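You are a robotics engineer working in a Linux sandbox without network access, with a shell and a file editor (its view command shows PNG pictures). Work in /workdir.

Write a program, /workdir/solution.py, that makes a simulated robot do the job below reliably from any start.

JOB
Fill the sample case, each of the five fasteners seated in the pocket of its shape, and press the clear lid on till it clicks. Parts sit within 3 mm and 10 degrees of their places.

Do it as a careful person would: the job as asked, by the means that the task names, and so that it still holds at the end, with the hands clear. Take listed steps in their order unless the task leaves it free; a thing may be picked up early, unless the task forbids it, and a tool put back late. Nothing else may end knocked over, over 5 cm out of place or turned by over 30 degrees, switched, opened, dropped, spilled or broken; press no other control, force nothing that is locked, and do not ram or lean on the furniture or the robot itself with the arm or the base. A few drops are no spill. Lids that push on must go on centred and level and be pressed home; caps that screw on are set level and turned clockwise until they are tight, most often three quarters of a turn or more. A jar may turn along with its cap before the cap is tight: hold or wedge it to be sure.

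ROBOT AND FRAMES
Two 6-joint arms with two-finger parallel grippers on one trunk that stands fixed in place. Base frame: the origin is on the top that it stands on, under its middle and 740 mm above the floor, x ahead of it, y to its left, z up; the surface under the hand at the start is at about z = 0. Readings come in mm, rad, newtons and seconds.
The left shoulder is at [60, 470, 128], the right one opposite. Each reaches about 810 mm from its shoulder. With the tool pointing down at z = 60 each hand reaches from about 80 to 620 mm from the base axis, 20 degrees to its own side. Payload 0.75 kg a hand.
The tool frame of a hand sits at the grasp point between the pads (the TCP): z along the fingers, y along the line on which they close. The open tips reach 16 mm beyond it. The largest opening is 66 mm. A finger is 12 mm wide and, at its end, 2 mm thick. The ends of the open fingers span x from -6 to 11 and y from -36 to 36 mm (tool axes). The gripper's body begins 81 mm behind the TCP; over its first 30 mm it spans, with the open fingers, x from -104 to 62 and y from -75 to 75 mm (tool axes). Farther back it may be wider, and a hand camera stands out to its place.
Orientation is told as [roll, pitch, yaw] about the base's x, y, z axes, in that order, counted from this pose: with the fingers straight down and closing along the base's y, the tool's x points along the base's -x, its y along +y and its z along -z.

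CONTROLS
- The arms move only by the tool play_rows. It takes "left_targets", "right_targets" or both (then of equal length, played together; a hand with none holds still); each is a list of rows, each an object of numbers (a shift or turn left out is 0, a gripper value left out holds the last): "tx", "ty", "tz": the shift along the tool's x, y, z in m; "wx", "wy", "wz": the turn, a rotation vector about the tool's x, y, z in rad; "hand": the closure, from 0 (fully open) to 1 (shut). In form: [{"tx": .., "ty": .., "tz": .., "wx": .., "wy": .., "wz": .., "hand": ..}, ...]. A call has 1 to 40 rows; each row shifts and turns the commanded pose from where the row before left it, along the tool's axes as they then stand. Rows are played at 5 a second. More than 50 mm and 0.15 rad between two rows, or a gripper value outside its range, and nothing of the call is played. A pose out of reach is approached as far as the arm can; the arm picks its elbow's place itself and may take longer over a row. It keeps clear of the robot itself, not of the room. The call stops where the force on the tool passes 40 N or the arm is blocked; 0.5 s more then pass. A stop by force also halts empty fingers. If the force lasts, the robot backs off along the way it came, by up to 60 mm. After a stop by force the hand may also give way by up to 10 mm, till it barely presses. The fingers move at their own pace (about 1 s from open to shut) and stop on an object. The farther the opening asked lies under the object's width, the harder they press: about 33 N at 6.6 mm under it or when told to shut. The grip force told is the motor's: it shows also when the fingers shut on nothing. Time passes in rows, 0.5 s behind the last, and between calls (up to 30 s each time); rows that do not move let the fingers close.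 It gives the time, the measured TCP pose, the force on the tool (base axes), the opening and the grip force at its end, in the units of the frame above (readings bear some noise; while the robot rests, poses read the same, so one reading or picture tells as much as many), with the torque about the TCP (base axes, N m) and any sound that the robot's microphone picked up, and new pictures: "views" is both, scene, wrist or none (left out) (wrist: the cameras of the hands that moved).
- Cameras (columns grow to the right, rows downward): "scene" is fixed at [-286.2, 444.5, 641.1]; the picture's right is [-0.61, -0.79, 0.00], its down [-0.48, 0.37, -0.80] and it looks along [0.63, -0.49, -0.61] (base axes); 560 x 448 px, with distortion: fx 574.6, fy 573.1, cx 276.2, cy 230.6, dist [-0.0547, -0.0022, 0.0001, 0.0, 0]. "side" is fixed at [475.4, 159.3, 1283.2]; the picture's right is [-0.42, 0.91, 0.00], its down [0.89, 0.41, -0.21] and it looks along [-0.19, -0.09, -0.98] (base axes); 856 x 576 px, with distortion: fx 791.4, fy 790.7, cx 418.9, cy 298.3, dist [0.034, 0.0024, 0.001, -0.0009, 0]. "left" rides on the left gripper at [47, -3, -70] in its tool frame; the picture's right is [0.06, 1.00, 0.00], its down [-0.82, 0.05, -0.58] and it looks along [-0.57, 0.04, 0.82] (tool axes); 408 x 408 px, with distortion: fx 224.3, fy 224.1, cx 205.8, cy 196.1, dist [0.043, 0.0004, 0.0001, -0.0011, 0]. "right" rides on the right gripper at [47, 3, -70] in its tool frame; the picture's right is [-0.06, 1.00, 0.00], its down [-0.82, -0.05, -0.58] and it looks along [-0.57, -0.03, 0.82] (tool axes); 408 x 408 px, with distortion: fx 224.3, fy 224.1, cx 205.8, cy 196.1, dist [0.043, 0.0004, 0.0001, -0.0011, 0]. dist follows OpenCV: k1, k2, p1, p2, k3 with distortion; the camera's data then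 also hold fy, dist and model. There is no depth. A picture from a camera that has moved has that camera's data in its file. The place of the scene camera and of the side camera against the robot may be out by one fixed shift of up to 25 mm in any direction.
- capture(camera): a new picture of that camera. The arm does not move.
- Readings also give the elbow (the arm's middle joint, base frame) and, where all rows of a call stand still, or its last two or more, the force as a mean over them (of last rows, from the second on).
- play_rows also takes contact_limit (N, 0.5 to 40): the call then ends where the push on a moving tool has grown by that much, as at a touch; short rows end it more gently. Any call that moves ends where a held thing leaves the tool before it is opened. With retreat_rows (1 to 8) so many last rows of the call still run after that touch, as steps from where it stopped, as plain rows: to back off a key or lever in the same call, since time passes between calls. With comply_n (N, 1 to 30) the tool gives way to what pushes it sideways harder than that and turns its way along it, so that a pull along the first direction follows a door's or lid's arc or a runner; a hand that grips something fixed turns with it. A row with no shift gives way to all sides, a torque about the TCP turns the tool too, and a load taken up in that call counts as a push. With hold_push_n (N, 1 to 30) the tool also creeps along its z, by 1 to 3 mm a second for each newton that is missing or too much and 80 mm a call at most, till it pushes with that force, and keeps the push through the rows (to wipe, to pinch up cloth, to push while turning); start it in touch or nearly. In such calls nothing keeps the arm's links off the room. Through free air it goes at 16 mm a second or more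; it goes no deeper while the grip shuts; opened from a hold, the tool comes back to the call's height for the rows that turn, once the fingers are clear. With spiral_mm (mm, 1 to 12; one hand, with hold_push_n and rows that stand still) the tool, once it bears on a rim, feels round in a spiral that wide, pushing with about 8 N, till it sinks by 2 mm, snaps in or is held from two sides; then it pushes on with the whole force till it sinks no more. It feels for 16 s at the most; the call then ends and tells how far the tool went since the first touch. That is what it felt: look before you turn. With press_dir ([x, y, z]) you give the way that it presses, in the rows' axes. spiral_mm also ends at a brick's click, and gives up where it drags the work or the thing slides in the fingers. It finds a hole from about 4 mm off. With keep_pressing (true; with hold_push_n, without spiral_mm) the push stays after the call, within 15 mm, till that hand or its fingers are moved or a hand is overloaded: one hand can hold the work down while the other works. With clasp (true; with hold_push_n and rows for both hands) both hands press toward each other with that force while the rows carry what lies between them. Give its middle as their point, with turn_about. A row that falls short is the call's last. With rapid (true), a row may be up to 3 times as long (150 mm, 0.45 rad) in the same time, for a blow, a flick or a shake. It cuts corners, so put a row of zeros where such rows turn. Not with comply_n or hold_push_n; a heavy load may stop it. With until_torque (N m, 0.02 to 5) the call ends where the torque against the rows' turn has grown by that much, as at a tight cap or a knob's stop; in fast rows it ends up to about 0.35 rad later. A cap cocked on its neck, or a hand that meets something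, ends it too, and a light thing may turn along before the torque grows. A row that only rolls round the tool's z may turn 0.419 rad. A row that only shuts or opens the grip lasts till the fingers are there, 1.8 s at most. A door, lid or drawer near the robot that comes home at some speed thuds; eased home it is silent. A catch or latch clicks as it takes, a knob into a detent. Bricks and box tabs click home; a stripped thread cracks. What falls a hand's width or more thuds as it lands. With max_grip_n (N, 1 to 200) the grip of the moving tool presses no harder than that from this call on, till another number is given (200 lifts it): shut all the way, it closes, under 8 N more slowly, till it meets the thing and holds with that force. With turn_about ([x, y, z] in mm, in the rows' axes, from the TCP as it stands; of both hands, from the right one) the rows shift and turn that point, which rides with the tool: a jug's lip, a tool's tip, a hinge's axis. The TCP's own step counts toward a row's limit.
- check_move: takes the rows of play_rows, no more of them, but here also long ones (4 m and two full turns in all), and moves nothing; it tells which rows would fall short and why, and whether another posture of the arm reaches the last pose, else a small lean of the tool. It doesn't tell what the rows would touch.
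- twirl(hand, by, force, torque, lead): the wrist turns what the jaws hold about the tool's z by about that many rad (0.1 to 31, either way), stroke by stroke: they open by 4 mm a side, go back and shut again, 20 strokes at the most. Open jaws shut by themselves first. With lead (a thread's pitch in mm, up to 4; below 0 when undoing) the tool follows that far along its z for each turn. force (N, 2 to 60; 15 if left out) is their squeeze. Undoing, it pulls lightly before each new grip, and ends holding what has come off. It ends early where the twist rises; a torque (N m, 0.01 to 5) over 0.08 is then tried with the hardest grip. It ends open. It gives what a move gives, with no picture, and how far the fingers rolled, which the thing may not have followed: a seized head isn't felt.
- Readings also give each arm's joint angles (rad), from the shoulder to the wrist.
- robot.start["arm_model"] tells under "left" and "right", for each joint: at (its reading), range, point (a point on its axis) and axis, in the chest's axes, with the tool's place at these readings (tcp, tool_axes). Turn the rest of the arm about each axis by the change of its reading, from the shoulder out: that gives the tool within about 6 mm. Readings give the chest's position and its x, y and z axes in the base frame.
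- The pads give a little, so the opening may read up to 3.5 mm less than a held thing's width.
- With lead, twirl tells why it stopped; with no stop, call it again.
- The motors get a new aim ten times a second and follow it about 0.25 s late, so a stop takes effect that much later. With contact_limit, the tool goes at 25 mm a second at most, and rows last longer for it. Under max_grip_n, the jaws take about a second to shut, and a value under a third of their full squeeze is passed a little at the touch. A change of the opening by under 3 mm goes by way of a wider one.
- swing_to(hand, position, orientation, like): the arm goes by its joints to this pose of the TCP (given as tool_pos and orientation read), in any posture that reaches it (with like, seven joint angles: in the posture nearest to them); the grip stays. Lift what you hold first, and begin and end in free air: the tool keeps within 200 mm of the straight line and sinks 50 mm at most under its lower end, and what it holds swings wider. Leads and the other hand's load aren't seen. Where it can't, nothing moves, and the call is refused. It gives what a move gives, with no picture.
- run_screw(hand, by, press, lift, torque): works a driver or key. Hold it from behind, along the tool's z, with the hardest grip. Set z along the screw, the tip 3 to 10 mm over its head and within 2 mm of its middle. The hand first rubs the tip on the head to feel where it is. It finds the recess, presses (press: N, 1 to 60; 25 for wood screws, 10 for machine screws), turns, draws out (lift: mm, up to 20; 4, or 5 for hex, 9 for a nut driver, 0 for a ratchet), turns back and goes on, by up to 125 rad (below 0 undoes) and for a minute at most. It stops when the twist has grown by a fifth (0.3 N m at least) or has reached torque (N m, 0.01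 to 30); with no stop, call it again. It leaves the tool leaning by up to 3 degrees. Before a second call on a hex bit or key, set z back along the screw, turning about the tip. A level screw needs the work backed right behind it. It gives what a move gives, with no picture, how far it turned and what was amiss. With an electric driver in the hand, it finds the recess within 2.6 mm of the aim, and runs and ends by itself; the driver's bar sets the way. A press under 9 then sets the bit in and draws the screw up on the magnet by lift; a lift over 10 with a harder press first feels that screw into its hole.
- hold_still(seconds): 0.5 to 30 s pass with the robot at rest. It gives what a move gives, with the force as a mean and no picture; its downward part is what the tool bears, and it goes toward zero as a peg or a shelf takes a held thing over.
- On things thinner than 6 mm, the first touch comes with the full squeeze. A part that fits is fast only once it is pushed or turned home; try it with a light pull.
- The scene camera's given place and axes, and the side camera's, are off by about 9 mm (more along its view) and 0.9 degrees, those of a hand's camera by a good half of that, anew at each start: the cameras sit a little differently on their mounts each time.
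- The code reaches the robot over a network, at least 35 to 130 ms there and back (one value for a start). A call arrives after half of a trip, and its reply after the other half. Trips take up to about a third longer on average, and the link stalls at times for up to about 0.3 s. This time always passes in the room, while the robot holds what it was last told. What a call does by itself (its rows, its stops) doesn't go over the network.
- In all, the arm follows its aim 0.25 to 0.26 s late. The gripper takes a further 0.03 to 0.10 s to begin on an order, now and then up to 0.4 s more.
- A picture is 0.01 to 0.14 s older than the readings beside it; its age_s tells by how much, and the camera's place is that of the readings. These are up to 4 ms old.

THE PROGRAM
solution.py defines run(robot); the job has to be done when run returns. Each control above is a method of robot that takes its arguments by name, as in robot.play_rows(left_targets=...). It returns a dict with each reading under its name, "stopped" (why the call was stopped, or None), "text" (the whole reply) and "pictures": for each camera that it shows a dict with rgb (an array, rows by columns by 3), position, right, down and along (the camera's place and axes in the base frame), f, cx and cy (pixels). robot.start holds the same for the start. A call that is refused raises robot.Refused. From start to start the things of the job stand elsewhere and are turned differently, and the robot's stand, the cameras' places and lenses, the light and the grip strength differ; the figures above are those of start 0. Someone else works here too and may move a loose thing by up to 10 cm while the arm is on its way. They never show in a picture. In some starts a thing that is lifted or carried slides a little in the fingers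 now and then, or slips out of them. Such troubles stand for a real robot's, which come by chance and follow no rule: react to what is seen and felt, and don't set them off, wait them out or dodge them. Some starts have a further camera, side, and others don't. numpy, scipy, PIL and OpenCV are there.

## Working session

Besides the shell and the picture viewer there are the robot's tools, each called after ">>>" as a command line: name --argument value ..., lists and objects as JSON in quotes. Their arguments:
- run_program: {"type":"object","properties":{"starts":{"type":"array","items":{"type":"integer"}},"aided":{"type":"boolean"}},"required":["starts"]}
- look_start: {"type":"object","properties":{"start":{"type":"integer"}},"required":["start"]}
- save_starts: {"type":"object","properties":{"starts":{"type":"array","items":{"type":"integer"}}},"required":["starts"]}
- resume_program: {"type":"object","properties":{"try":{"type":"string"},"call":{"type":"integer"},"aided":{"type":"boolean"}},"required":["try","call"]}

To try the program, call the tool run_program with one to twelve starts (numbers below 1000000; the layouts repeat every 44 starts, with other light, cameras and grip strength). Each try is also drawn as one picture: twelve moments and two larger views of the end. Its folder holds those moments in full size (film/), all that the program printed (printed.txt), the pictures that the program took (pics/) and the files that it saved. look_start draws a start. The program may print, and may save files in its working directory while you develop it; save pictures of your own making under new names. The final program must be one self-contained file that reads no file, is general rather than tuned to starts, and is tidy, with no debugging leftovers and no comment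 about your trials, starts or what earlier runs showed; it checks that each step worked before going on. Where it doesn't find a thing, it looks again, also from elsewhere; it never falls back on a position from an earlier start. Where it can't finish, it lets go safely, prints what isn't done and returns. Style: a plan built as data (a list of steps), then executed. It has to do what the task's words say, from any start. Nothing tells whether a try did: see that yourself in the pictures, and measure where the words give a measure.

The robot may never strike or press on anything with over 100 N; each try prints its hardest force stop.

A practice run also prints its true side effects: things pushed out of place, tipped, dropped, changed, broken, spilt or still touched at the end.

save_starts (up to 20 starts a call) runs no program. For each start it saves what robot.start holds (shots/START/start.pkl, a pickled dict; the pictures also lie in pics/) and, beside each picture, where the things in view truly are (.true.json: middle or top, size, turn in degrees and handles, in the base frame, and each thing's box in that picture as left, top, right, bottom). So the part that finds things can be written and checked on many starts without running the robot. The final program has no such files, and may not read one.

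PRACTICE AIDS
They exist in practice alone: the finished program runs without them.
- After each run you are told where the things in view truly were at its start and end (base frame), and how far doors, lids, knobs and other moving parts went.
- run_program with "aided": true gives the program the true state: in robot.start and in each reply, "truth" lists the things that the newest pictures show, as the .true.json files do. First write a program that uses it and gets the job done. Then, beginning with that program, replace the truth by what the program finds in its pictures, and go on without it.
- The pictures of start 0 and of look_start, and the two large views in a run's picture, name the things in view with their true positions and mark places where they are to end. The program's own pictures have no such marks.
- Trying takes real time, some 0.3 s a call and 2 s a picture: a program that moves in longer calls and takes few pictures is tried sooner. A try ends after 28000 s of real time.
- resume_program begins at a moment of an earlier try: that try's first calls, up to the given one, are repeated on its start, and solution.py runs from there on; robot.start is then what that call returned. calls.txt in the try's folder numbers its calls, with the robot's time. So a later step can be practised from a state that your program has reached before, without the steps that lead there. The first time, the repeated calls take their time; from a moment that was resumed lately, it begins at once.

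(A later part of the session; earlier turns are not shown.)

```bash
cd /workdir; cat src/h_world.py src/i_arm.py src/j_room.py
```

```text
# ---------------------------------------------------------------- where the hands and the things truly are

class World:
    """A Kalman filter over what each arm's readings are out by, and over the poses of the things on the table.

    An arm's errors are an offset of each joint, a small motion of its tool and one of its foot.
    """

    def __init__(self, chains, things):
        self.chains = chains
        self.slots = {hand: slice(18 * i, 18 * i + 18) for i, hand in enumerate(HANDS)}
        self.slots.update({name: slice(36 + 6 * i, 42 + 6 * i) for i, name in enumerate(things)})
        arm = np.r_[np.array([1.0, 0.5, 0.5, 2.5, 1.5, 2.0]) * DEG, 0.5, 0.3, 0.7, np.full(3, 0.2 * DEG),
                    1.0, 1.0, 2.0, np.full(3, 0.15 * DEG)]
        self.errors = {hand: np.zeros(18) for hand in HANDS}
        self.cov = np.diag(np.r_[arm, arm, np.ones(6 * len(things))] ** 2)
        self.poses = {}

    def true_tool(self, hand, joints, errors=None):
        errors = self.errors[hand] if errors is None else errors
        chain = self.chains[hand]
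        foot = shift(*chain.shoulder) @ from_vector(errors[12:]) @ shift(*-chain.shoulder)
        return foot @ chain.forward(joints + errors[:6]) @ from_vector(errors[6:12])

    def joints_for(self, hand, tool):
        """The joint readings at which the tool truly has this pose."""
        errors, chain = self.errors[hand], self.chains[hand]
        foot = shift(*chain.shoulder) @ from_vector(errors[12:]) @ shift(*-chain.shoulder)
        joints = chain.inverse(inv(foot) @ tool @ inv(from_vector(errors[6:12])))
        return None if joints is None else joints - errors[:6]

    def put(self, name, T, slide=15.0, twist=10.0):
        """Sets a thing down at a pose, with so much doubt (mm, degrees); unless it stands, its height and tilt are in doubt too."""
        slot, (rise, tilt) = self.slots[name], (0.2, 0.1) if stands(T) else (4.0, 10.0)
        self.poses[name] = T
        self.cov[slot, :] = self.cov[:, slot] = 0
        self.cov[slot, slot] = spread((slide, slide, rise), (tilt, tilt, twist), pose(T[:3, :3].T))

    def loosen(self, name, slide, twist):
        """Allows for a thing having been nudged."""
        self.cov[self.slots[name], self.slots[name]] += spread((slide, slide, 0.0), (0.0, 0.0, twist))

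    def expect(self, name, hand, joints, mount):
        """The thing's pose as the hand's camera should see it, its covariance, and how it hangs on the state."""
        def seen(errors):
            return mount @ inv(self.true_tool(hand, joints, errors)) @ self.poses[name]

        guess = seen(self.errors[hand])
        slopes = np.zeros((6, len(self.cov)))
        slopes[:, self.slots[name]] = np.eye(6)
        slopes[:, self.slots[hand]] = np.array([to_vector(inv(guess) @ seen(self.errors[hand] + step)) / 1e-5
                                                for step in 1e-5 * np.eye(18)]).T
        return guess, slopes @ self.cov @ slopes.T + spread(0.3, 0.12, inv(guess)), slopes

    def learn(self, expected, fit):
        guess, cov, slopes = expected
        gain = self.cov @ slopes.T @ np.linalg.inv(cov)
        change = gain @ to_vector(inv(guess) @ fit.T)
        self.cov = self.cov - gain @ (cov - fit.cov) @ gain.T
        for hand in HANDS:
            self.errors[hand] = self.errors[hand] + change[self.slots[hand]]
        for name, T in self.poses.items():
            self.poses[name] = T @ from_vector(change[self.slots[name]])


# ---------------------------------------------------------------- moving an arm

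FULL_OPENING = 66.0
BORNE = 9.0


class Trouble(Exception):
    """A step didn't come off."""


def between(A, B, share):
    """The pose so far along the straight way from A to B."""
    step = to_vector(inv(A) @ B)
    return A @ from_vector(share * step)


class Arm:
    """One arm, its camera, and what it holds.

    Its joints stick: each follows its aim only once that has crossed a dead band.
    """

    def __init__(self, robot, hand, world):
        self.robot, self.hand, self.world, self.chain = robot, hand, world, world.chains[hand]
        self.heard_click = False
        self.read(robot.start)
        self.aim, self.taken_up = self.joints, np.zeros(6)
        self.first_shot = Shot(robot.start["pictures"][hand])
        self.mount = inv(self.first_shot.pose) @ tool_reading(robot.start, hand)
        self.mount_share = 0.0
        self.load = self.load_pose = self.hold = None
        self.load_known = False

    def read(self, reply):
        self.reply = reply
        self.opening, self.force = reply[self.hand + "_opening"], np.array(reply[self.hand + "_ft_force"])
        self.joints = self.chain.inverse(tool_reading(reply, self.hand))
        self.heard_click |= any(sound in str(reply.get("heard")) for sound in ("snap", "click"))

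    @property
    def tool(self):
        return self.world.true_tool(self.hand, self.joints)

    def radius(self, T):
        return np.linalg.norm(T[:2, 3] - self.chain.shoulder[:2])

    def solve(self, tool):
        return self.world.joints_for(self.hand, tool)

    def dead_band(self):
        """Half of each joint's dead band; the shoulder's grows with the weight that it bears."""
        return np.array([2.5, 2.0 + 0.018 * self.radius(self.chain.forward(self.joints)), 7.0, 3.5, 4.0, 3.5]) / 1000

    def line(self, start, end):
        """Joints along the straight way between two tool poses; None where it leaves the arm's reach."""
        count = 2 + int(np.linalg.norm(end[:3, 3] - start[:3, 3]) / 15)
        path = [self.solve(between(start, end, share)) for share in np.linspace(0, 1, count)]
        return None if any(q is None for q in path) else np.array(path)

    def paced(self, path, pace):
        """Aims along a path, so spaced that the tool goes at most pace mm in a row."""
        fine = np.concatenate([np.linspace(a, b, 4, endpoint=False) for a, b in zip(path, path[1:])] + [path[-1:]])
        poses = [self.chain.forward(q) for q in fine]
        steps = np.array([to_vector(inv(a) @ b) for a, b in zip(poses, poses[1:])])
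        turns = np.maximum(np.linalg.norm(steps[:, 3:], axis=1), np.abs(np.diff(fine, axis=0)).max(1))
        effort = np.r_[0, np.cumsum(np.maximum(np.linalg.norm(steps[:, :3], axis=1) / pace, turns / 0.135) + 1e-9)]
        marks = np.linspace(0, effort[-1], int(np.ceil(effort[-1])) + 1)[1:]
        return np.array([np.interp(marks, effort, column) for column in fine.T]).T

    def rows(self, aims):
        poses = [self.chain.forward(q) for q in [self.aim, *aims]]
        steps = [to_vector(inv(a) @ b) / (1000, 1000, 1000, 1, 1, 1) for a, b in zip(poses, poses[1:])]
        return [dict(zip(("tx", "ty", "tz", "wx", "wy", "wz"), step.tolist())) for step in steps]

    def send(self, aims, opening=None, **options):
        """Plays joint aims, one a row."""
        for first in range(0, len(aims), 40):
            rows = self.rows(aims[first:first + 40])
            if opening is not None:
                rows[0]["hand"] = float(np.clip(1 - opening / FULL_OPENING, 0, 1))
            try:
                self.read(self.robot.play_rows(**{self.hand + "_targets": rows}, **options))
            except self.robot.Refused as refusal:
                raise Trouble(refusal)
            band = self.dead_band()
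            for aim in aims[first:first + 40]:
                self.aim, self.taken_up = aim, np.clip(self.taken_up + aim - self.aim, -band, band)
            if self.reply["stopped"] or np.abs(self.aim - self.joints).max() > 0.15:
                self.aim, self.taken_up = self.joints, np.zeros(6)
            if self.reply["stopped"]:
                raise Trouble(self.reply["stopped"])

    def allows(self, path, opening):
        """Whether the robot finds a path in reach and clear of itself."""
        rows = self.rows(path[np.unique(np.linspace(1, len(path) - 1, 30).astype(int))])
        rows[0]["hand"] = 1 - opening / FULL_OPENING
        try:
            return "fall short" not in self.robot.check_move(**{self.hand + "_targets": rows})["text"]
        except self.robot.Refused:
            return False

    def follow(self, path, pace, opening=None):
        """Goes along a path of joints through free air."""
        band = self.dead_band()
        self.send(self.paced(np.r_[[self.aim], path[1:] - (0, 0.5 * band[1], 0, 0, 0, 0)], pace), opening)

    def move(self, goal, pace=12.0, opening=None):
        """Goes straight from where the tool is to a pose, taking up each joint's dead band first."""
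        path = self.line(self.tool, goal)
        if path is None:
            raise Trouble("the pose is out of reach")
        change = path[-1] - path[0]
        slack = np.where(np.abs(change) > 0.0008, np.sign(change) * self.dead_band() - self.taken_up, 0.0)
        self.send(self.paced(path - path[0] + self.aim + slack, pace), opening)

    def miss(self, goal, point):
        """How far a point of the hand is from where it would be at a pose, and the hand's turn about the vertical."""
        return np.r_[apply(self.tool, point) - apply(goal, point), yaw_of(self.tool @ inv(goal))]

    def slopes(self, point):
        """The shift of a point of the hand, and the hand's turn, for a turn of each joint."""
        slopes = self.chain.jacobian(self.joints + self.world.errors[self.hand][:6])
        slopes[:3] += np.cross(slopes[3:].T, self.tool[:3, :3] @ point).T
        return slopes

    def step(self, change, rows=1):
        self.send([self.aim + change * (row + 1) / rows for row in range(rows)])

    def sink(self, point, drop):
        self.step(np.linalg.solve(self.slopes(point), (0, 0, -drop, 0, 0, 0)), int(np.ceil(abs(drop) / 1.5)))

    def lower(self, goal, point):
        """Goes straight down in short steps to the height of a pose, or till something bears the hand."""
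        for _ in range(16):
            height = self.miss(goal, point)[2]
            if height < 0.6 or self.force[2] > BORNE:
                return
            self.sink(point, np.clip(0.6 * height, 0.8, 6.0))

    def trim(self, goal, point, beside, twist):
        """A step of the wrist, whose joints stick least, toward the plumb line of a pose. False if none was needed."""
        miss, slopes = self.miss(goal, point)[[0, 1, 3]], self.slopes(point)[[0, 1, 5], 3:]
        change = -np.linalg.solve(slopes, miss)
        astray = np.r_[np.abs(change[:2]) * np.linalg.norm(slopes[:2, :2], axis=0) > beside, abs(miss[2]) > twist]
        if astray.any():
            way = np.sign(change)
            slack = np.maximum(0.4 * self.dead_band()[3:] - way * self.taken_up[3:], 0)
            self.step(np.r_[0, 0, 0, np.where(astray, np.clip(0.65 * change, -0.012, 0.012) + way * slack, 0)])
        return astray.any()

    def feel_round(self, point, radius):
        """Leads a point of the hand once round a small circle, by the wrist."""
        slopes = self.slopes(point)[[0, 1, 5], 3:]
        circle = at_height(np.r_[disc(radius, 8), [(radius, 0), (0, 0)]], 0.0)
        self.send([self.aim + np.r_[0, 0, 0, np.linalg.solve(slopes, aside)] for aside in circle])

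    def ease_in(self, goal, point, twist):
        """Sinks to a pose: at first only while it is on the plumb line, and feeling for the way in where it is borne."""
        trims, radii = 0, [1.6, 2.2, 2.8]
        for _ in range(50):
            height, slack = self.miss(goal, point)[2], 1 + 0.1 * trims
            if height < 0.3 or self.force[2] > BORNE and (height < 1.0 or not radii):
                return
            if self.force[2] > BORNE:
                self.feel_round(point, radii.pop(0))
            elif height > 2.5 and self.trim(goal, point, 0.35 * slack, twist * slack):
                trims += 1
            else:
                self.sink(point, 1.2)
                trims //= 2

    def ease_off(self, point):
        """Takes the hand's weight off what it touches."""
        for _ in range(12):
            if self.force[2] < 0:
                return
            self.sink(point, -np.clip(0.4 * self.force[2], 1.5, 4.5))

    def set_fingers(self, opening):
        self.send([self.aim] * 2, opening)
        for _ in range(3):
            before = self.opening
            self.send([self.aim])
            if abs(self.opening - before) < 0.3:
                break

    def look(self):
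        self.send([self.aim], views="wrist")
        shot = Shot(self.reply["pictures"][self.hand])
        if self.mount_share < 0.8 and self.load is None:
            first = self.first_shot, self.robot.start[self.hand + "_opening"]
            fit = calibrate_mount([first, (shot, self.opening)], self.mount)
            if fit.share > self.mount_share:
                self.mount, self.mount_share = fit.T, fit.share
        shot.joints, shot.pose = self.joints, self.tool @ inv(self.mount)
        shot.hidden = finger_mask(shot, self.mount, self.opening)
        return shot


# ---------------------------------------------------------------- room for the arms

# The gripper behind its fingers: the rail, the stalk behind it, the camera and the wrist.
BODY = np.r_[box_points((-36, 30), (-75, 75), (-111, -81)), box_points((-104, -36), (-26, 26), (-140, -81)),
             box_points((30, 62), (-20, 20), (-90, -60)), box_points((-45, 45), (-45, 45), (-142, -111))]
ELBOW_ROOM = 122.0
TALL = 125.0


def finger_points(opening):
    return np.array([(x, side * (opening / 2 + y), TIP_Z - back)
                     for back in (0, 10, 22, 38, 60) for side in (-1, 1)
                     for x in (-1.1 - 0.37 * back, 8.7 + 0.2 * back) for y in (0.1 * back, 2.2 + 0.43 * back)])


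class Room:
    """What stands about, as upright prisms, and how hard a pose is for an arm among them."""

    def __init__(self, world):
        self.world = world
        self.tall = []
        self.fixed = [(disc(48, 12), 95.0), (disc(24, 12), 2000.0)]
        for chain in world.chains.values():
            self.fixed += [(disc(98, 12) + chain.shoulder[:2], 14.0), (disc(60, 12) + chain.shoulder[:2], 175.0)]

    def prisms(self, without=()):
        out = self.fixed + [(outline, TALL) for outline in self.tall]
        for name, T in self.world.poses.items():
            for points in SOLIDS[name] if name not in without else ():
                out.append((footprint(apply(T, points)), apply(T, points)[:, 2].max()))
        return out

    @staticmethod
    def gap(points, prisms):
        return min(np.maximum(outside(outline, points), points[:, 2] - top).min() for outline, top in prisms)

    def clearance(self, tool, opening, prisms, load=None):
        """The least gap between the hand, with the points of its load, and the prisms."""
        body = apply(tool, BODY)
        points = np.r_[body, apply(tool, finger_points(opening))]
        if load is not None:
            points = np.r_[points, apply(tool, load)]
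        return min(self.gap(points, prisms), body[:, 2].min() - 12)

    @staticmethod
    def strain(arm, joints, spare=0.12):
        """What a posture costs; no end of it near a joint's limit or where a wall beside the robot might be met."""
        if joints is None:
            return np.inf
        chain = arm.chain
        margins = np.minimum(joints - chain.limits[:, 0], chain.limits[:, 1] - joints)
        frames = chain.frames(joints)
        tool = frames[-1] @ chain.tool
        stretch = np.linalg.norm(apply(tool, chain.wrist_in_tool) - chain.shoulder)
        upper_arm = apply(frames[1], chain.shoulder + [(-20, -45, 300), (-20, 45, 300)])
        outward = np.abs(np.r_[upper_arm, apply(tool, BODY)][:, 1]).max() - abs(chain.shoulder[1])
        if margins.min() < spare or joints[4] < 2.5 * spare or stretch > 604 - 60 * spare or outward > ELBOW_ROOM + 6 - 50 * spare:
            return np.inf
        return (max(stretch - 510, 0) / 45) ** 2 + (max(0.4 - margins.min(), 0) / 0.3) ** 2 + (max(0.8 - joints[4], 0) / 0.4) ** 2

    def cost(self, arm, tool, opening, prisms, ample=12.0):
        strain = self.strain(arm, arm.solve(tool))
        if strain == np.inf:
            return strain
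        gap = self.clearance(tool, opening, prisms)
        return np.inf if gap < 0.2 * ample else strain + (2.5 * max(1 - gap / ample, 0)) ** 2

    def route(self, arm, goal):
        """A path of joints to a pose: up, across above what is in the way, and down. None where there is none."""
        prisms = self.prisms([arm.load])
        load = None if arm.load is None else apply(arm.load_pose, HULLS[arm.load])
        start, opening = arm.tool, max(arm.opening, FULL_OPENING * (load is None))
        lows = [lowest(T, finger_points(opening) if load is None else load) for T in (start, goal)]
        for height in (68, 100, 150, 210):
            above = [shift(z=max(height - low, 0)) @ T for low, T in zip(lows, (start, goal))]
            up, down = arm.line(start, above[0]), arm.line(above[1], goal)
            if up is None or down is None:
                continue
            for corners in self.ways_across(arm, up[-1], down[0]):
                across = self.kept_up(arm, corners, min(T[2, 3] for T in above))
                gaps = [self.clearance(arm.world.true_tool(arm.hand, q), opening, prisms, load) for q in across]
                if min(gaps) >= min(18.0, gaps[0] - 2, gaps[-1] - 2) and all(self.strain(arm, q, 0.02) < np.inf for q in across[1:]):
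                    return np.r_[up, across[1:-1], down]
        return None

    @staticmethod
    def ways_across(arm, start, end):
        """The direct way, and ways round by an easy posture."""
        yield [start, end]
        for waist in ((start[0] + end[0]) / 2, 0.7):
            yield [start, np.array([waist, 0.1, 1.55, 0.0, 1.5, (start[5] + end[5]) / 2]), end]

    @staticmethod
    def kept_up(arm, corners, height):
        """A fine path through corners, raised where the tool would sink under a height."""
        path = [corners[0]]
        for a, b in zip(corners, corners[1:]):
            for q in np.linspace(a, b, 2 + int((np.abs(b - a) / (0.06, 0.08, 0.1, 0.2, 0.2, 0.25)).max()))[1:]:
                tool = arm.world.true_tool(arm.hand, q)
                raised = arm.solve(shift(z=max(height - tool[2, 3], 0)) @ tool)
                path.append(q if raised is None or np.abs(raised - q).max() > 1 else raised)
```

```bash
cd /workdir; cat src/k_spot.py src/e_parts.py src/f_lid.py src/f_solids.py src/d_case.py
```

```text
# ---------------------------------------------------------------- spotting things in a whole picture

CARDBOARD = np.array([165.0, 128.0, 91.0])
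WAYS = disc(1.0, 32)
WORKPLACE = oblong(360.0, 430.0, 1.0) + (300.0, 170.0)


def aligned(T, like, period):
    """Of the poses that look the same, the one that is turned most nearly like another."""
    off = yaw_of(inv(T) @ like) if tilt_of(T) < 45 * DEG else 0.0
    return T @ turn(z=off - wrap(off, period) if period else off)


def hue_mask(image, colour):
    """The pixels that have about a colour's hue and at least half of its saturation."""
    smooth = cv2.GaussianBlur(image, (0, 0), 0.7)
    chroma = np.linalg.norm(smooth - smooth.mean(2, keepdims=True), axis=2)
    saturation = np.linalg.norm(colour - colour.mean()) / colour.mean()
    return (tint(smooth, colour) > np.cos(11 * DEG) * chroma) & (chroma > 0.48 * saturation * smooth.mean(2) + 0.03)


def blobs(mask, least):
    """The convex hulls of a mask's patches of at least so many pixels."""
    contours, _ = cv2.findContours(mask.astype(np.uint8), cv2.RETR_EXTERNAL, cv2.CHAIN_APPROX_SIMPLE)
    return [cv2.convexHull(c)[:, 0].astype(float) for c in contours if cv2.contourArea(c) >= least]


def extents(pixels):
    return (pixels @ WAYS.T).max(0)


def poses_filling(part, rest, shot, hull):
    """Slides and turns a resting part till it fills a blob; gives poses, with the outlines' misfit as a share of its size."""
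    wanted, middle, corners = extents(hull) + 0.5, hull.mean(0), apply(rest, part.corners)
    height = corners[:, 2].mean()
    place = shot.on_plane(middle, height)[0]
    for yaw in np.arange(0, 2 * np.pi if tilt_of(rest) else max(part.period, 0.1), 7.5 * DEG):
        T = flat(place[0], place[1], yaw)
        for _ in range(2):
            gap = wanted - extents(shot.project(apply(inv(shot.pose) @ T, corners)))
            slide = 2 * gap @ WAYS / len(WAYS)
            T = shift(*np.diff(shot.on_plane([middle, middle + slide], height), axis=0)[0]) @ T
        left = gap - WAYS @ slide
        yield np.hypot(left.std(), 0.5 * left.mean()) / (wanted.mean() + 3), T @ rest


def spot_part(part, shot, masks, shelves, rests):
    """Poses at which a part would fill a blob, on the table or on a shelf (outline, height), each with its misfit."""
    found = []
    for hull in [hull for mask in masks for hull in blobs(mask & ~shot.hidden, 12)]:
        place = shot.on_plane(hull.mean(0), part.corners[:, 2].mean())[0]
        radius = extents(hull).mean() * apply(inv(shot.pose), place)[2] / shot.focal[0]
        if 0.55 < 2 * radius / part.size.mean() < 2.0 and outside(WORKPLACE, place) < 0:
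            floors = [top for outline, top in shelves if outside(outline, shot.on_plane(hull.mean(0), top)[0]) < 10]
            for rest in [shift(z=floor) @ rest for floor in [0.0, *floors] for rest in rests]:
                poses = sorted(poses_filling(part, rest, shot, hull), key=lambda item: item[0])
                found += [item for item in poses if item[0] < min(2 * poses[0][0] + 0.02, 0.2)]
    return found


def distinct(found, period, gap=8.0, twist=20 * DEG):
    """The best few of some poses with misfits, leaving out those much like a better one."""
    out = []
    for misfit, T in sorted(found, key=lambda item: item[0]):
        if len(out) < 8 and all(np.linalg.norm((T - U)[:3, 3]) > gap or twist_between(aligned(T, U, period), U) > twist
                                for _, U in out):
            out.append((misfit, T))
    return out


def spot(name, shot, around, shelves, toppled):
    """Poses in the base frame that a thing might have in a picture, each with its misfit, the likeliest first."""
    if name == "case":
        T, score = search_case(shot, flat(*around[:2, 3]), (260, 260), np.arange(0, 360, 6) * DEG, 4.0)
        found = [search_case(shot, T @ turn(z=flip), (8, 8), np.arange(-4, 4.1, 1.0) * DEG) for flip in (0, np.pi)]
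        return distinct([(0.15 * (1 - score), T) for T, score in found if score > 0.2 and outside(WORKPLACE, T[:2, 3]) < 0], 2 * np.pi)
    image = balanced(shot, flat(*around[:2, 3]))
    if name == "lid":
        part, light = HANDLE, cv2.GaussianBlur(image.max(2), (0, 0), 0.7)
        masks = [light < level for level in (0.6, 0.54, 0.48, 0.42, 0.35)]
    else:
        part, masks = PARTS[name], [hue_mask(image, PARTS[name].colour)]
    return distinct(spot_part(part, shot, masks, shelves, part.rests if toppled else part.rests[:1]), part.period)


def tall_things(shots):
    """Outlines on the table that hold the cartons: the places that no picture shows to be free of them."""
    step = 10.0
    grid = np.stack(np.meshgrid(np.arange(0, 900, step), np.arange(-700, 700, step)), -1)
    covered, free = np.zeros((2,) + grid.shape[:2], bool)
    for shot in shots:
        mask = hue_mask(balanced(shot, flat(*shot.pose[:2, 3])), CARDBOARD) & ~shot.hidden
        filled = np.zeros(mask.shape, np.uint8)
        for hull in blobs(cv2.morphologyEx(mask.astype(np.uint8), cv2.MORPH_OPEN, np.ones((3, 3))), 900):
            cv2.fillConvexPoly(filled, hull.astype(np.int32), 1)
        pixels = shot.project(apply(inv(shot.pose), at_height(grid, 0.0)))
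        seen, brown = shot.shows(pixels, 3), sample(cv2.dilate(filled, np.ones((5, 5))), pixels) > 0
        covered |= seen & brown
        free |= seen & ~brown & (sample(shot.grey, pixels) > 0.45 * np.median(shot.grey[~shot.hidden]))
    return [grid[0, 0] + step * hull for hull in blobs(covered & ~free, 20)]


# ---------------------------------------------------------------- the fasteners (origin: middle of the underside)

def inset(outline, by):
    along = unit(np.roll(outline, -1, 0) - outline)
    after = along[:, ::-1] * (-1, 1)
    before = np.roll(after, 1, 0)
    return outline + by * (before + after) / (1 + (before * after).sum(1, keepdims=True))


def prism(outline, low, high, under, over):
    """The corners of an outline drawn up from low to high, with a chamfer under and over it."""
    layers = ((low, under), (low + under, 0.0), (high - over, 0.0), (high, over))
    return np.concatenate([at_height(inset(outline, by), z) for z, by in layers])


def globe(radius, middle, low, high):
    heights = middle + radius * np.sin(np.linspace(*np.arcsin((np.array([low, high]) - middle) / radius), 12))
    return np.concatenate([at_height(disc(np.sqrt(radius ** 2 - (z - middle) ** 2), 36), z) for z in heights])


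class Part:
    """A fastener: its hue, its convex pieces, the angle by which it repeats, and the turns by which it may topple."""

    def __init__(self, colour, pieces, period, notch=0.0, topples=()):
        self.colour, self.pieces, self.period, self.notch = np.array(colour, float), pieces, period, notch
        self.corners = np.concatenate(pieces)
        self.size = np.ptp(self.corners, axis=0)
        self.rests = [np.eye(4)] + [shift(z=-apply(T, self.corners)[:, 2].min()) @ T for T in topples]


PARTS = {
    "buckle": Part((48, 74, 150), [prism(oblong(24.9, 15.92, 3.0), 0, 13.0, 1.3, 0.7)], np.pi, 8.5),
    "wheel": Part((68, 126, 81), [prism(wedge(16.7, 14.35, 6.3, 3.1, 1.65), 0, 14.0, 1.4, 0.1)], 2 * np.pi),
    "two-hole": Part((205, 165, 40), [prism(stadium(17.9, 9.95), 0, 14.0, 1.6, 1.0)], np.pi),
    "cube": Part((215, 105, 45), [prism(oblong(9.48, 9.48, 1.6), 0, 16.9, 1.4, 1.0),
                                  prism(oblong(5.2, 5.2, 1.5), 16.0, 21.3, 0.0, 0.4)], np.pi / 2, topples=[turn(y=90 * DEG)]),
    "ball": Part((175, 58, 56), [globe(9.48, 9.0, 0.0, 17.3), prism(disc(4.7), 16.0, 21.5, 0.0, 0.4)], 0.0,
                 topples=[turn(y=114 * DEG), turn(y=75 * DEG)]),
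}
SUNK = CASE_TOP - POCKET_FLOOR + 0.5


def balanced(shot, around):
    """The picture with the table near a pose as neutral grey of brightness one."""
    view, known = shot.top_view(shot.rgb, around, (200, 200), 10.0)
    table = view[known] if known.sum() > 40 else shot.rgb[~shot.hidden]
    table = table[table.min(1) >= np.percentile(table.min(1), 60)]
    return shot.rgb / np.maximum(np.median(table, axis=0), 1.0).astype(np.float32)


def tint(image, colour):
    """How much of a colour each pixel of a balanced picture holds; grey, light or dark, holds none."""
    return image @ unit(colour - colour.mean()).astype(np.float32)


def silhouette(part, shot, T, spacing=1.5):
    """Points on a part's outline as the camera sees it, with their pixels and the outward normals there."""
    hulls = []
    for piece in part.pieces:
        pixels = shot.project(apply(T, piece))
        index = cv2.convexHull(pixels.astype(np.float32), returnPoints=False)[:, 0]
        hulls.append((piece[index], pixels[index]))
    found = []
    for corners, pixels in hulls:
        sides = np.roll(pixels, -1, 0) - pixels
        ends = np.r_[0, np.cumsum(np.linalg.norm(sides, axis=1))]
        places = np.arange(0, ends[-1], spacing)
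        side = np.searchsorted(ends, places, "right") - 1
        share = ((places - ends[side]) / np.diff(ends)[side])[:, None]
        points = corners[side] + share * (np.roll(corners, -1, 0) - corners)[side]
        seen = shot.project(apply(T, points))
        keep = np.abs(points[:, 0]) >= part.notch * (np.abs(points[:, 1]) > 10)
        for _, other in hulls:
            if other is not pixels:
                keep &= outside(other, seen) > 1.0
        found.append((points[keep], seen[keep], (unit(sides)[side, ::-1] * (1, -1))[keep]))
    return [np.concatenate(v) for v in zip(*found)]


def part_matcher(part, image, seated=False):
    """Matches a part's outline to where its colour ends. Seated, its foot is hidden."""
    colour = -100 * tint(image, part.colour)

    def match(shot, T, reach):
        points, pixels, normals = silhouette(part, shot, T)
        seen = shot.shows(pixels, 2) & shot.shows(pixels + 2 * normals, 2) & (points[:, 2] >= SUNK * seated)
        points, pixels, normals = points[seen], pixels[seen], normals[seen]
        offset, ok = find_steps(colour, pixels, normals, reach, 2.5)
        found = pixels + offset[:, None] * normals
        return points, normals, found, ok & shot.shows(found)

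    return match


def filling_matcher(name, place, image):
    """Matches a seated fastener as a mark on the case."""
    own = part_matcher(PARTS[name], image, True)

    def match(shot, T, reach):
        points, *rest = own(shot, T @ place, reach)
        return [values[::3] for values in (apply(place, points), *rest)]

    return match


# ---------------------------------------------------------------- the lid (origin: middle of its lower rim)

LID = oblong(96.8, 55.4, 2.0)
LID_TOP, HANDLE_TOP, RIM = 35.2, 50.7, 2.5
HANDLE = Part((60, 60, 60), [prism(oblong(23.8, 6.83, 1.3), LID_TOP, HANDLE_TOP, 0.3, 1.9)], np.pi)
RIM_LEVELS = (4.9, 33.2)


def find_lines(image, pixels, normals, widths, reach, least):
    """Offsets along the normals of bright lines of about these widths, and whether they stand out enough."""
    steps = np.arange(-reach - 1, reach + 1.01, 0.25)
    apart = normals * np.maximum(0.5 * widths + 1.2, 2.0)[:, None]
    near = normals * (0.22 * widths)[:, None]
    line = (profiles(image, pixels + near, normals, steps) + profiles(image, pixels - near, normals, steps)) / 2
    beside = np.maximum(profiles(image, pixels + apart, normals, steps), profiles(image, pixels - apart, normals, steps))
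    offset, height = peaks(ndimage.gaussian_filter1d(line - beside, 2.0, axis=1), steps, reach)
    return offset, height > least


def lid_matcher(shot):
    light = 100 * np.log(shot.grey + 10)

    def match(shot, T, reach):
        points, pixels, normals = silhouette(HANDLE, shot, T)
        offset, ok = find_steps(shot.grey, pixels, normals, reach, 4.0)
        found = [(points, normals, pixels, offset, ok)]
        xy, along = along_outline(LID, 4.0, 5.0)
        out = at_height(along[:, ::-1] * (1, -1), 0.0)
        lines = [(at_height(xy, z), *image_normals(shot, T, at_height(xy, z), at_height(along, 0.0), out)) for z in RIM_LEVELS]
        gap = np.abs(((lines[0][1] - lines[1][1]) * lines[1][2]).sum(1))
        for points, pixels, normals in lines:
            widths = 1.2 * RIM * shot.focal[0] / np.maximum(apply(T, points)[:, 2], 30.0)
            offset, ok = find_lines(light, pixels, normals, widths, reach, 3.0)
            found.append([v[gap > widths + 3] for v in (points, normals, pixels, offset, ok)])
        points, normals, pixels, offset, ok = (np.concatenate(v) for v in zip(*found))
        seen = shot.shows(pixels + 4 * normals, 2) & shot.shows(pixels - 4 * normals, 2)
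        return points[seen], normals[seen], (pixels + offset[:, None] * normals)[seen], ok[seen]

    return match


# ---------------------------------------------------------------- all things as obstacles and as loads

def outermost(points):
    """The few points that stand out farthest, all round."""
    return points[np.unique((points @ box_points(*[(-16, 16)] * 3).T).argmax(0))]


def slab(outline, top):
    return np.concatenate([at_height(np.r_[outline, along_outline(outline, 25.0, 5.0)[0]], z) for z in (0.0, top)])


SOLIDS = {name: [outermost(part.corners)] for name, part in PARTS.items()}
SOLIDS["case"] = [slab(PLATE, CASE_TOP)]
SOLIDS["lid"] = [slab(LID, LID_TOP), outermost(HANDLE.corners)]
HULLS = {name: solids[0] for name, solids in SOLIDS.items()}
# The convex pieces of each load that hide or blur what lies behind them.
SCREENS = {name: [part.corners] for name, part in PARTS.items()}
SCREENS["lid"] = [HANDLE.corners] + [box_points(x, y, (0, LID_TOP)) for x, y in (
    ((-97, 97), (51, 56)), ((-97, 97), (-56, -51)), ((92.5, 97), (-56, 56)), ((-97, -92.5), (-56, 56)))]


def raised(name, T):
    """Whether a thing at this pose lies on another."""
    return lowest(T, HULLS[name]) > 6


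# ---------------------------------------------------------------- the sample case (origin: middle of its underside)

PLATE_TOP, POCKET_FLOOR, BAND_TOP, EDGE_TOP, CASE_TOP = 8.55, 15.0, 15.95, 19.85, 21.4
PLATE = oblong(99.4, 58.2, 2.0)
BLOCK = oblong(92.8, 51.85, 2.0)
POCKETS = {
    "buckle": ((-62.0, 26.0), oblong(25.5, 16.45, 3.6)),
    "cube": ((62.0, 26.0), oblong(9.95, 9.95, 2.1)),
    "two-hole": ((-62.0, -26.0), stadium(18.4, 10.45)),
    "ball": ((0.0, -26.0), disc(10.1)),
    "wheel": ((62.0, -26.0), wedge(17.5, 15.15, 6.95, 3.4, 2.0)),
}
PRINT_MIDDLE, PRINT_HALF = (3.0, 26.0), (27.0, 16.0)


def sighted(eye, xy, z, level):
    """Where the lines from the eye through points at a height meet another level."""
    return eye[:2] + (xy - eye[:2]) * (level - eye[2]) / (z - eye[2])


def edge_set(xy, along, z, bright, keep):
    """Points of an edge, its directions there and vectors to its brighter side."""
    return [v[keep] for v in (at_height(xy, z), at_height(along, 0.0), np.broadcast_to(bright, (len(xy), 3)))]


def pocket_edges(eye, names):
    """The edges of empty pockets that show from the eye."""
    for name in names:
        outline = POCKETS[name][1] + POCKETS[name][0]
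        xy, along = along_outline(outline, 2.0)
        inward = at_height(along[:, ::-1] * (-1, 1), 0.0)
        wall_shows = ((eye[:2] - xy) * inward[:, :2]).sum(1) > 0
        yield edge_set(xy, along, BAND_TOP, inward, wall_shows & (outside(outline, sighted(eye, xy, BAND_TOP, EDGE_TOP)) < -0.3))
        yield edge_set(xy, along, EDGE_TOP, inward, ~wall_shows & (outside(outline, sighted(eye, xy, EDGE_TOP, BAND_TOP)) < -0.3))


def border_edges(eye):
    """The edges of the block and of the plate under it that show from the eye."""
    xy, along = along_outline(BLOCK, 4.0, 5.0)
    out = at_height(along[:, ::-1] * (1, -1), 0.0)
    facing = ((eye[:2] - xy) * out[:, :2]).sum(1) / (eye[2] - BAND_TOP)
    yield edge_set(xy, along, EDGE_TOP, out, (facing < 0) & (outside(PLATE, sighted(eye, xy, EDGE_TOP, PLATE_TOP)) > 1.0))
    yield edge_set(xy, along, BAND_TOP, (0, 0, -1), facing > 0.3)
    yield edge_set(xy, along, PLATE_TOP, (0, 0, 1), facing > 0.3)
    xy, along = along_outline(PLATE, 4.0, 5.0)
    out = at_height(along[:, ::-1] * (1, -1), 0.0)
    facing = ((eye[:2] - xy) * out[:, :2]).sum(1) > 0
    yield edge_set(xy, along, PLATE_TOP, out, ~facing & (outside(BLOCK, sighted(eye, xy, PLATE_TOP, EDGE_TOP)) > 1.0))


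def edge_matcher(edges, covered, least, span):
    """Matches the edges that show from an eye; covered marks pixels where other things are in the way."""

    def match(shot, T, reach):
        points, directions, bright = (np.concatenate(v) for v in zip(*edges(inv(T)[:3, 3])))
        pixels, normals = image_normals(shot, T, points, directions, bright)
        seen = shot.shows(pixels + reach * normals, 2) & shot.shows(pixels - reach * normals, 2) & (sample(covered, pixels) == 0)
        points, pixels, normals = points[seen], pixels[seen], normals[seen]
        offset, ok = find_steps(shot.grey, pixels, normals, reach, least, span)
        return points, normals, pixels + offset[:, None] * normals, ok

    return match


def brightness(shot, around):
    """From -1 for things as dark as the case to +1 for the table around a pose and for the fasteners."""
    value = shot.rgb.max(2)
    view, known = shot.top_view(value, around, (170, 130), 8.0)
    level = np.percentile(view[known], 80) if known.sum() > 20 else np.median(value)
    return np.tanh((np.log(value + 1) - np.log(0.62 * level + 1)) / 0.15).astype(np.float32)


def search_case(shot, around, half, yaws, step=2.0):
    """The pose on the table near a given one that looks most like the case, and its score up to 1."""
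    x, y = np.meshgrid(np.arange(-112, 112.1, step), np.arange(-72, 72.1, step))
    xy = np.stack([x, y], -1)
    pattern = np.where(outside(BLOCK, xy) < 0, -1.0, np.where(outside(PLATE, xy) > 3, 1.0, 0.0))
    pattern[(np.abs(xy - PRINT_MIDDLE) < PRINT_HALF).all(-1)] = 0
    for middle, outline in POCKETS.values():
        pattern[outside(outline + middle, xy) < 0] = 3.0
    pattern = pattern.astype(np.float32)
    image, best = brightness(shot, around), (-np.inf, None)
    half = np.ceil(np.divide(half, step)) * step
    for yaw in yaws:
        frame = around @ turn(z=yaw)
        view, known = shot.top_view(image, frame @ shift(z=EDGE_TOP), half + (112, 72), step)
        score = cv2.matchTemplate(view * known, pattern, cv2.TM_CCORR) / np.abs(pattern).sum()
        row, column = np.unravel_index(score.argmax(), score.shape)
        if score.max() > best[0]:
            best = score.max(), frame @ shift(column * step - half[0], row * step - half[1])
    return best[1], best[0]


def fit_case(shot, guess, cov, start, pockets, covered, filling):
    """Fits the case's pose in the camera's frame: from the start, and as led by its pockets and their filling alone."""
    inner = [(shot, match) for match in filling]
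    if pockets:
        inner.append((shot, edge_matcher(lambda eye: pocket_edges(eye, pockets), covered, 3.5, 1)))
    whole = inner + [(shot, edge_matcher(border_edges, covered, 2.0, 3))]
    led = fit_pose(inner, guess, cov, (8, 6, 4), start)
    return max((fit_pose(whole, guess, cov, (5, 3, 2), T) for T in (start, led.T)), key=lambda fit: fit.good)
```

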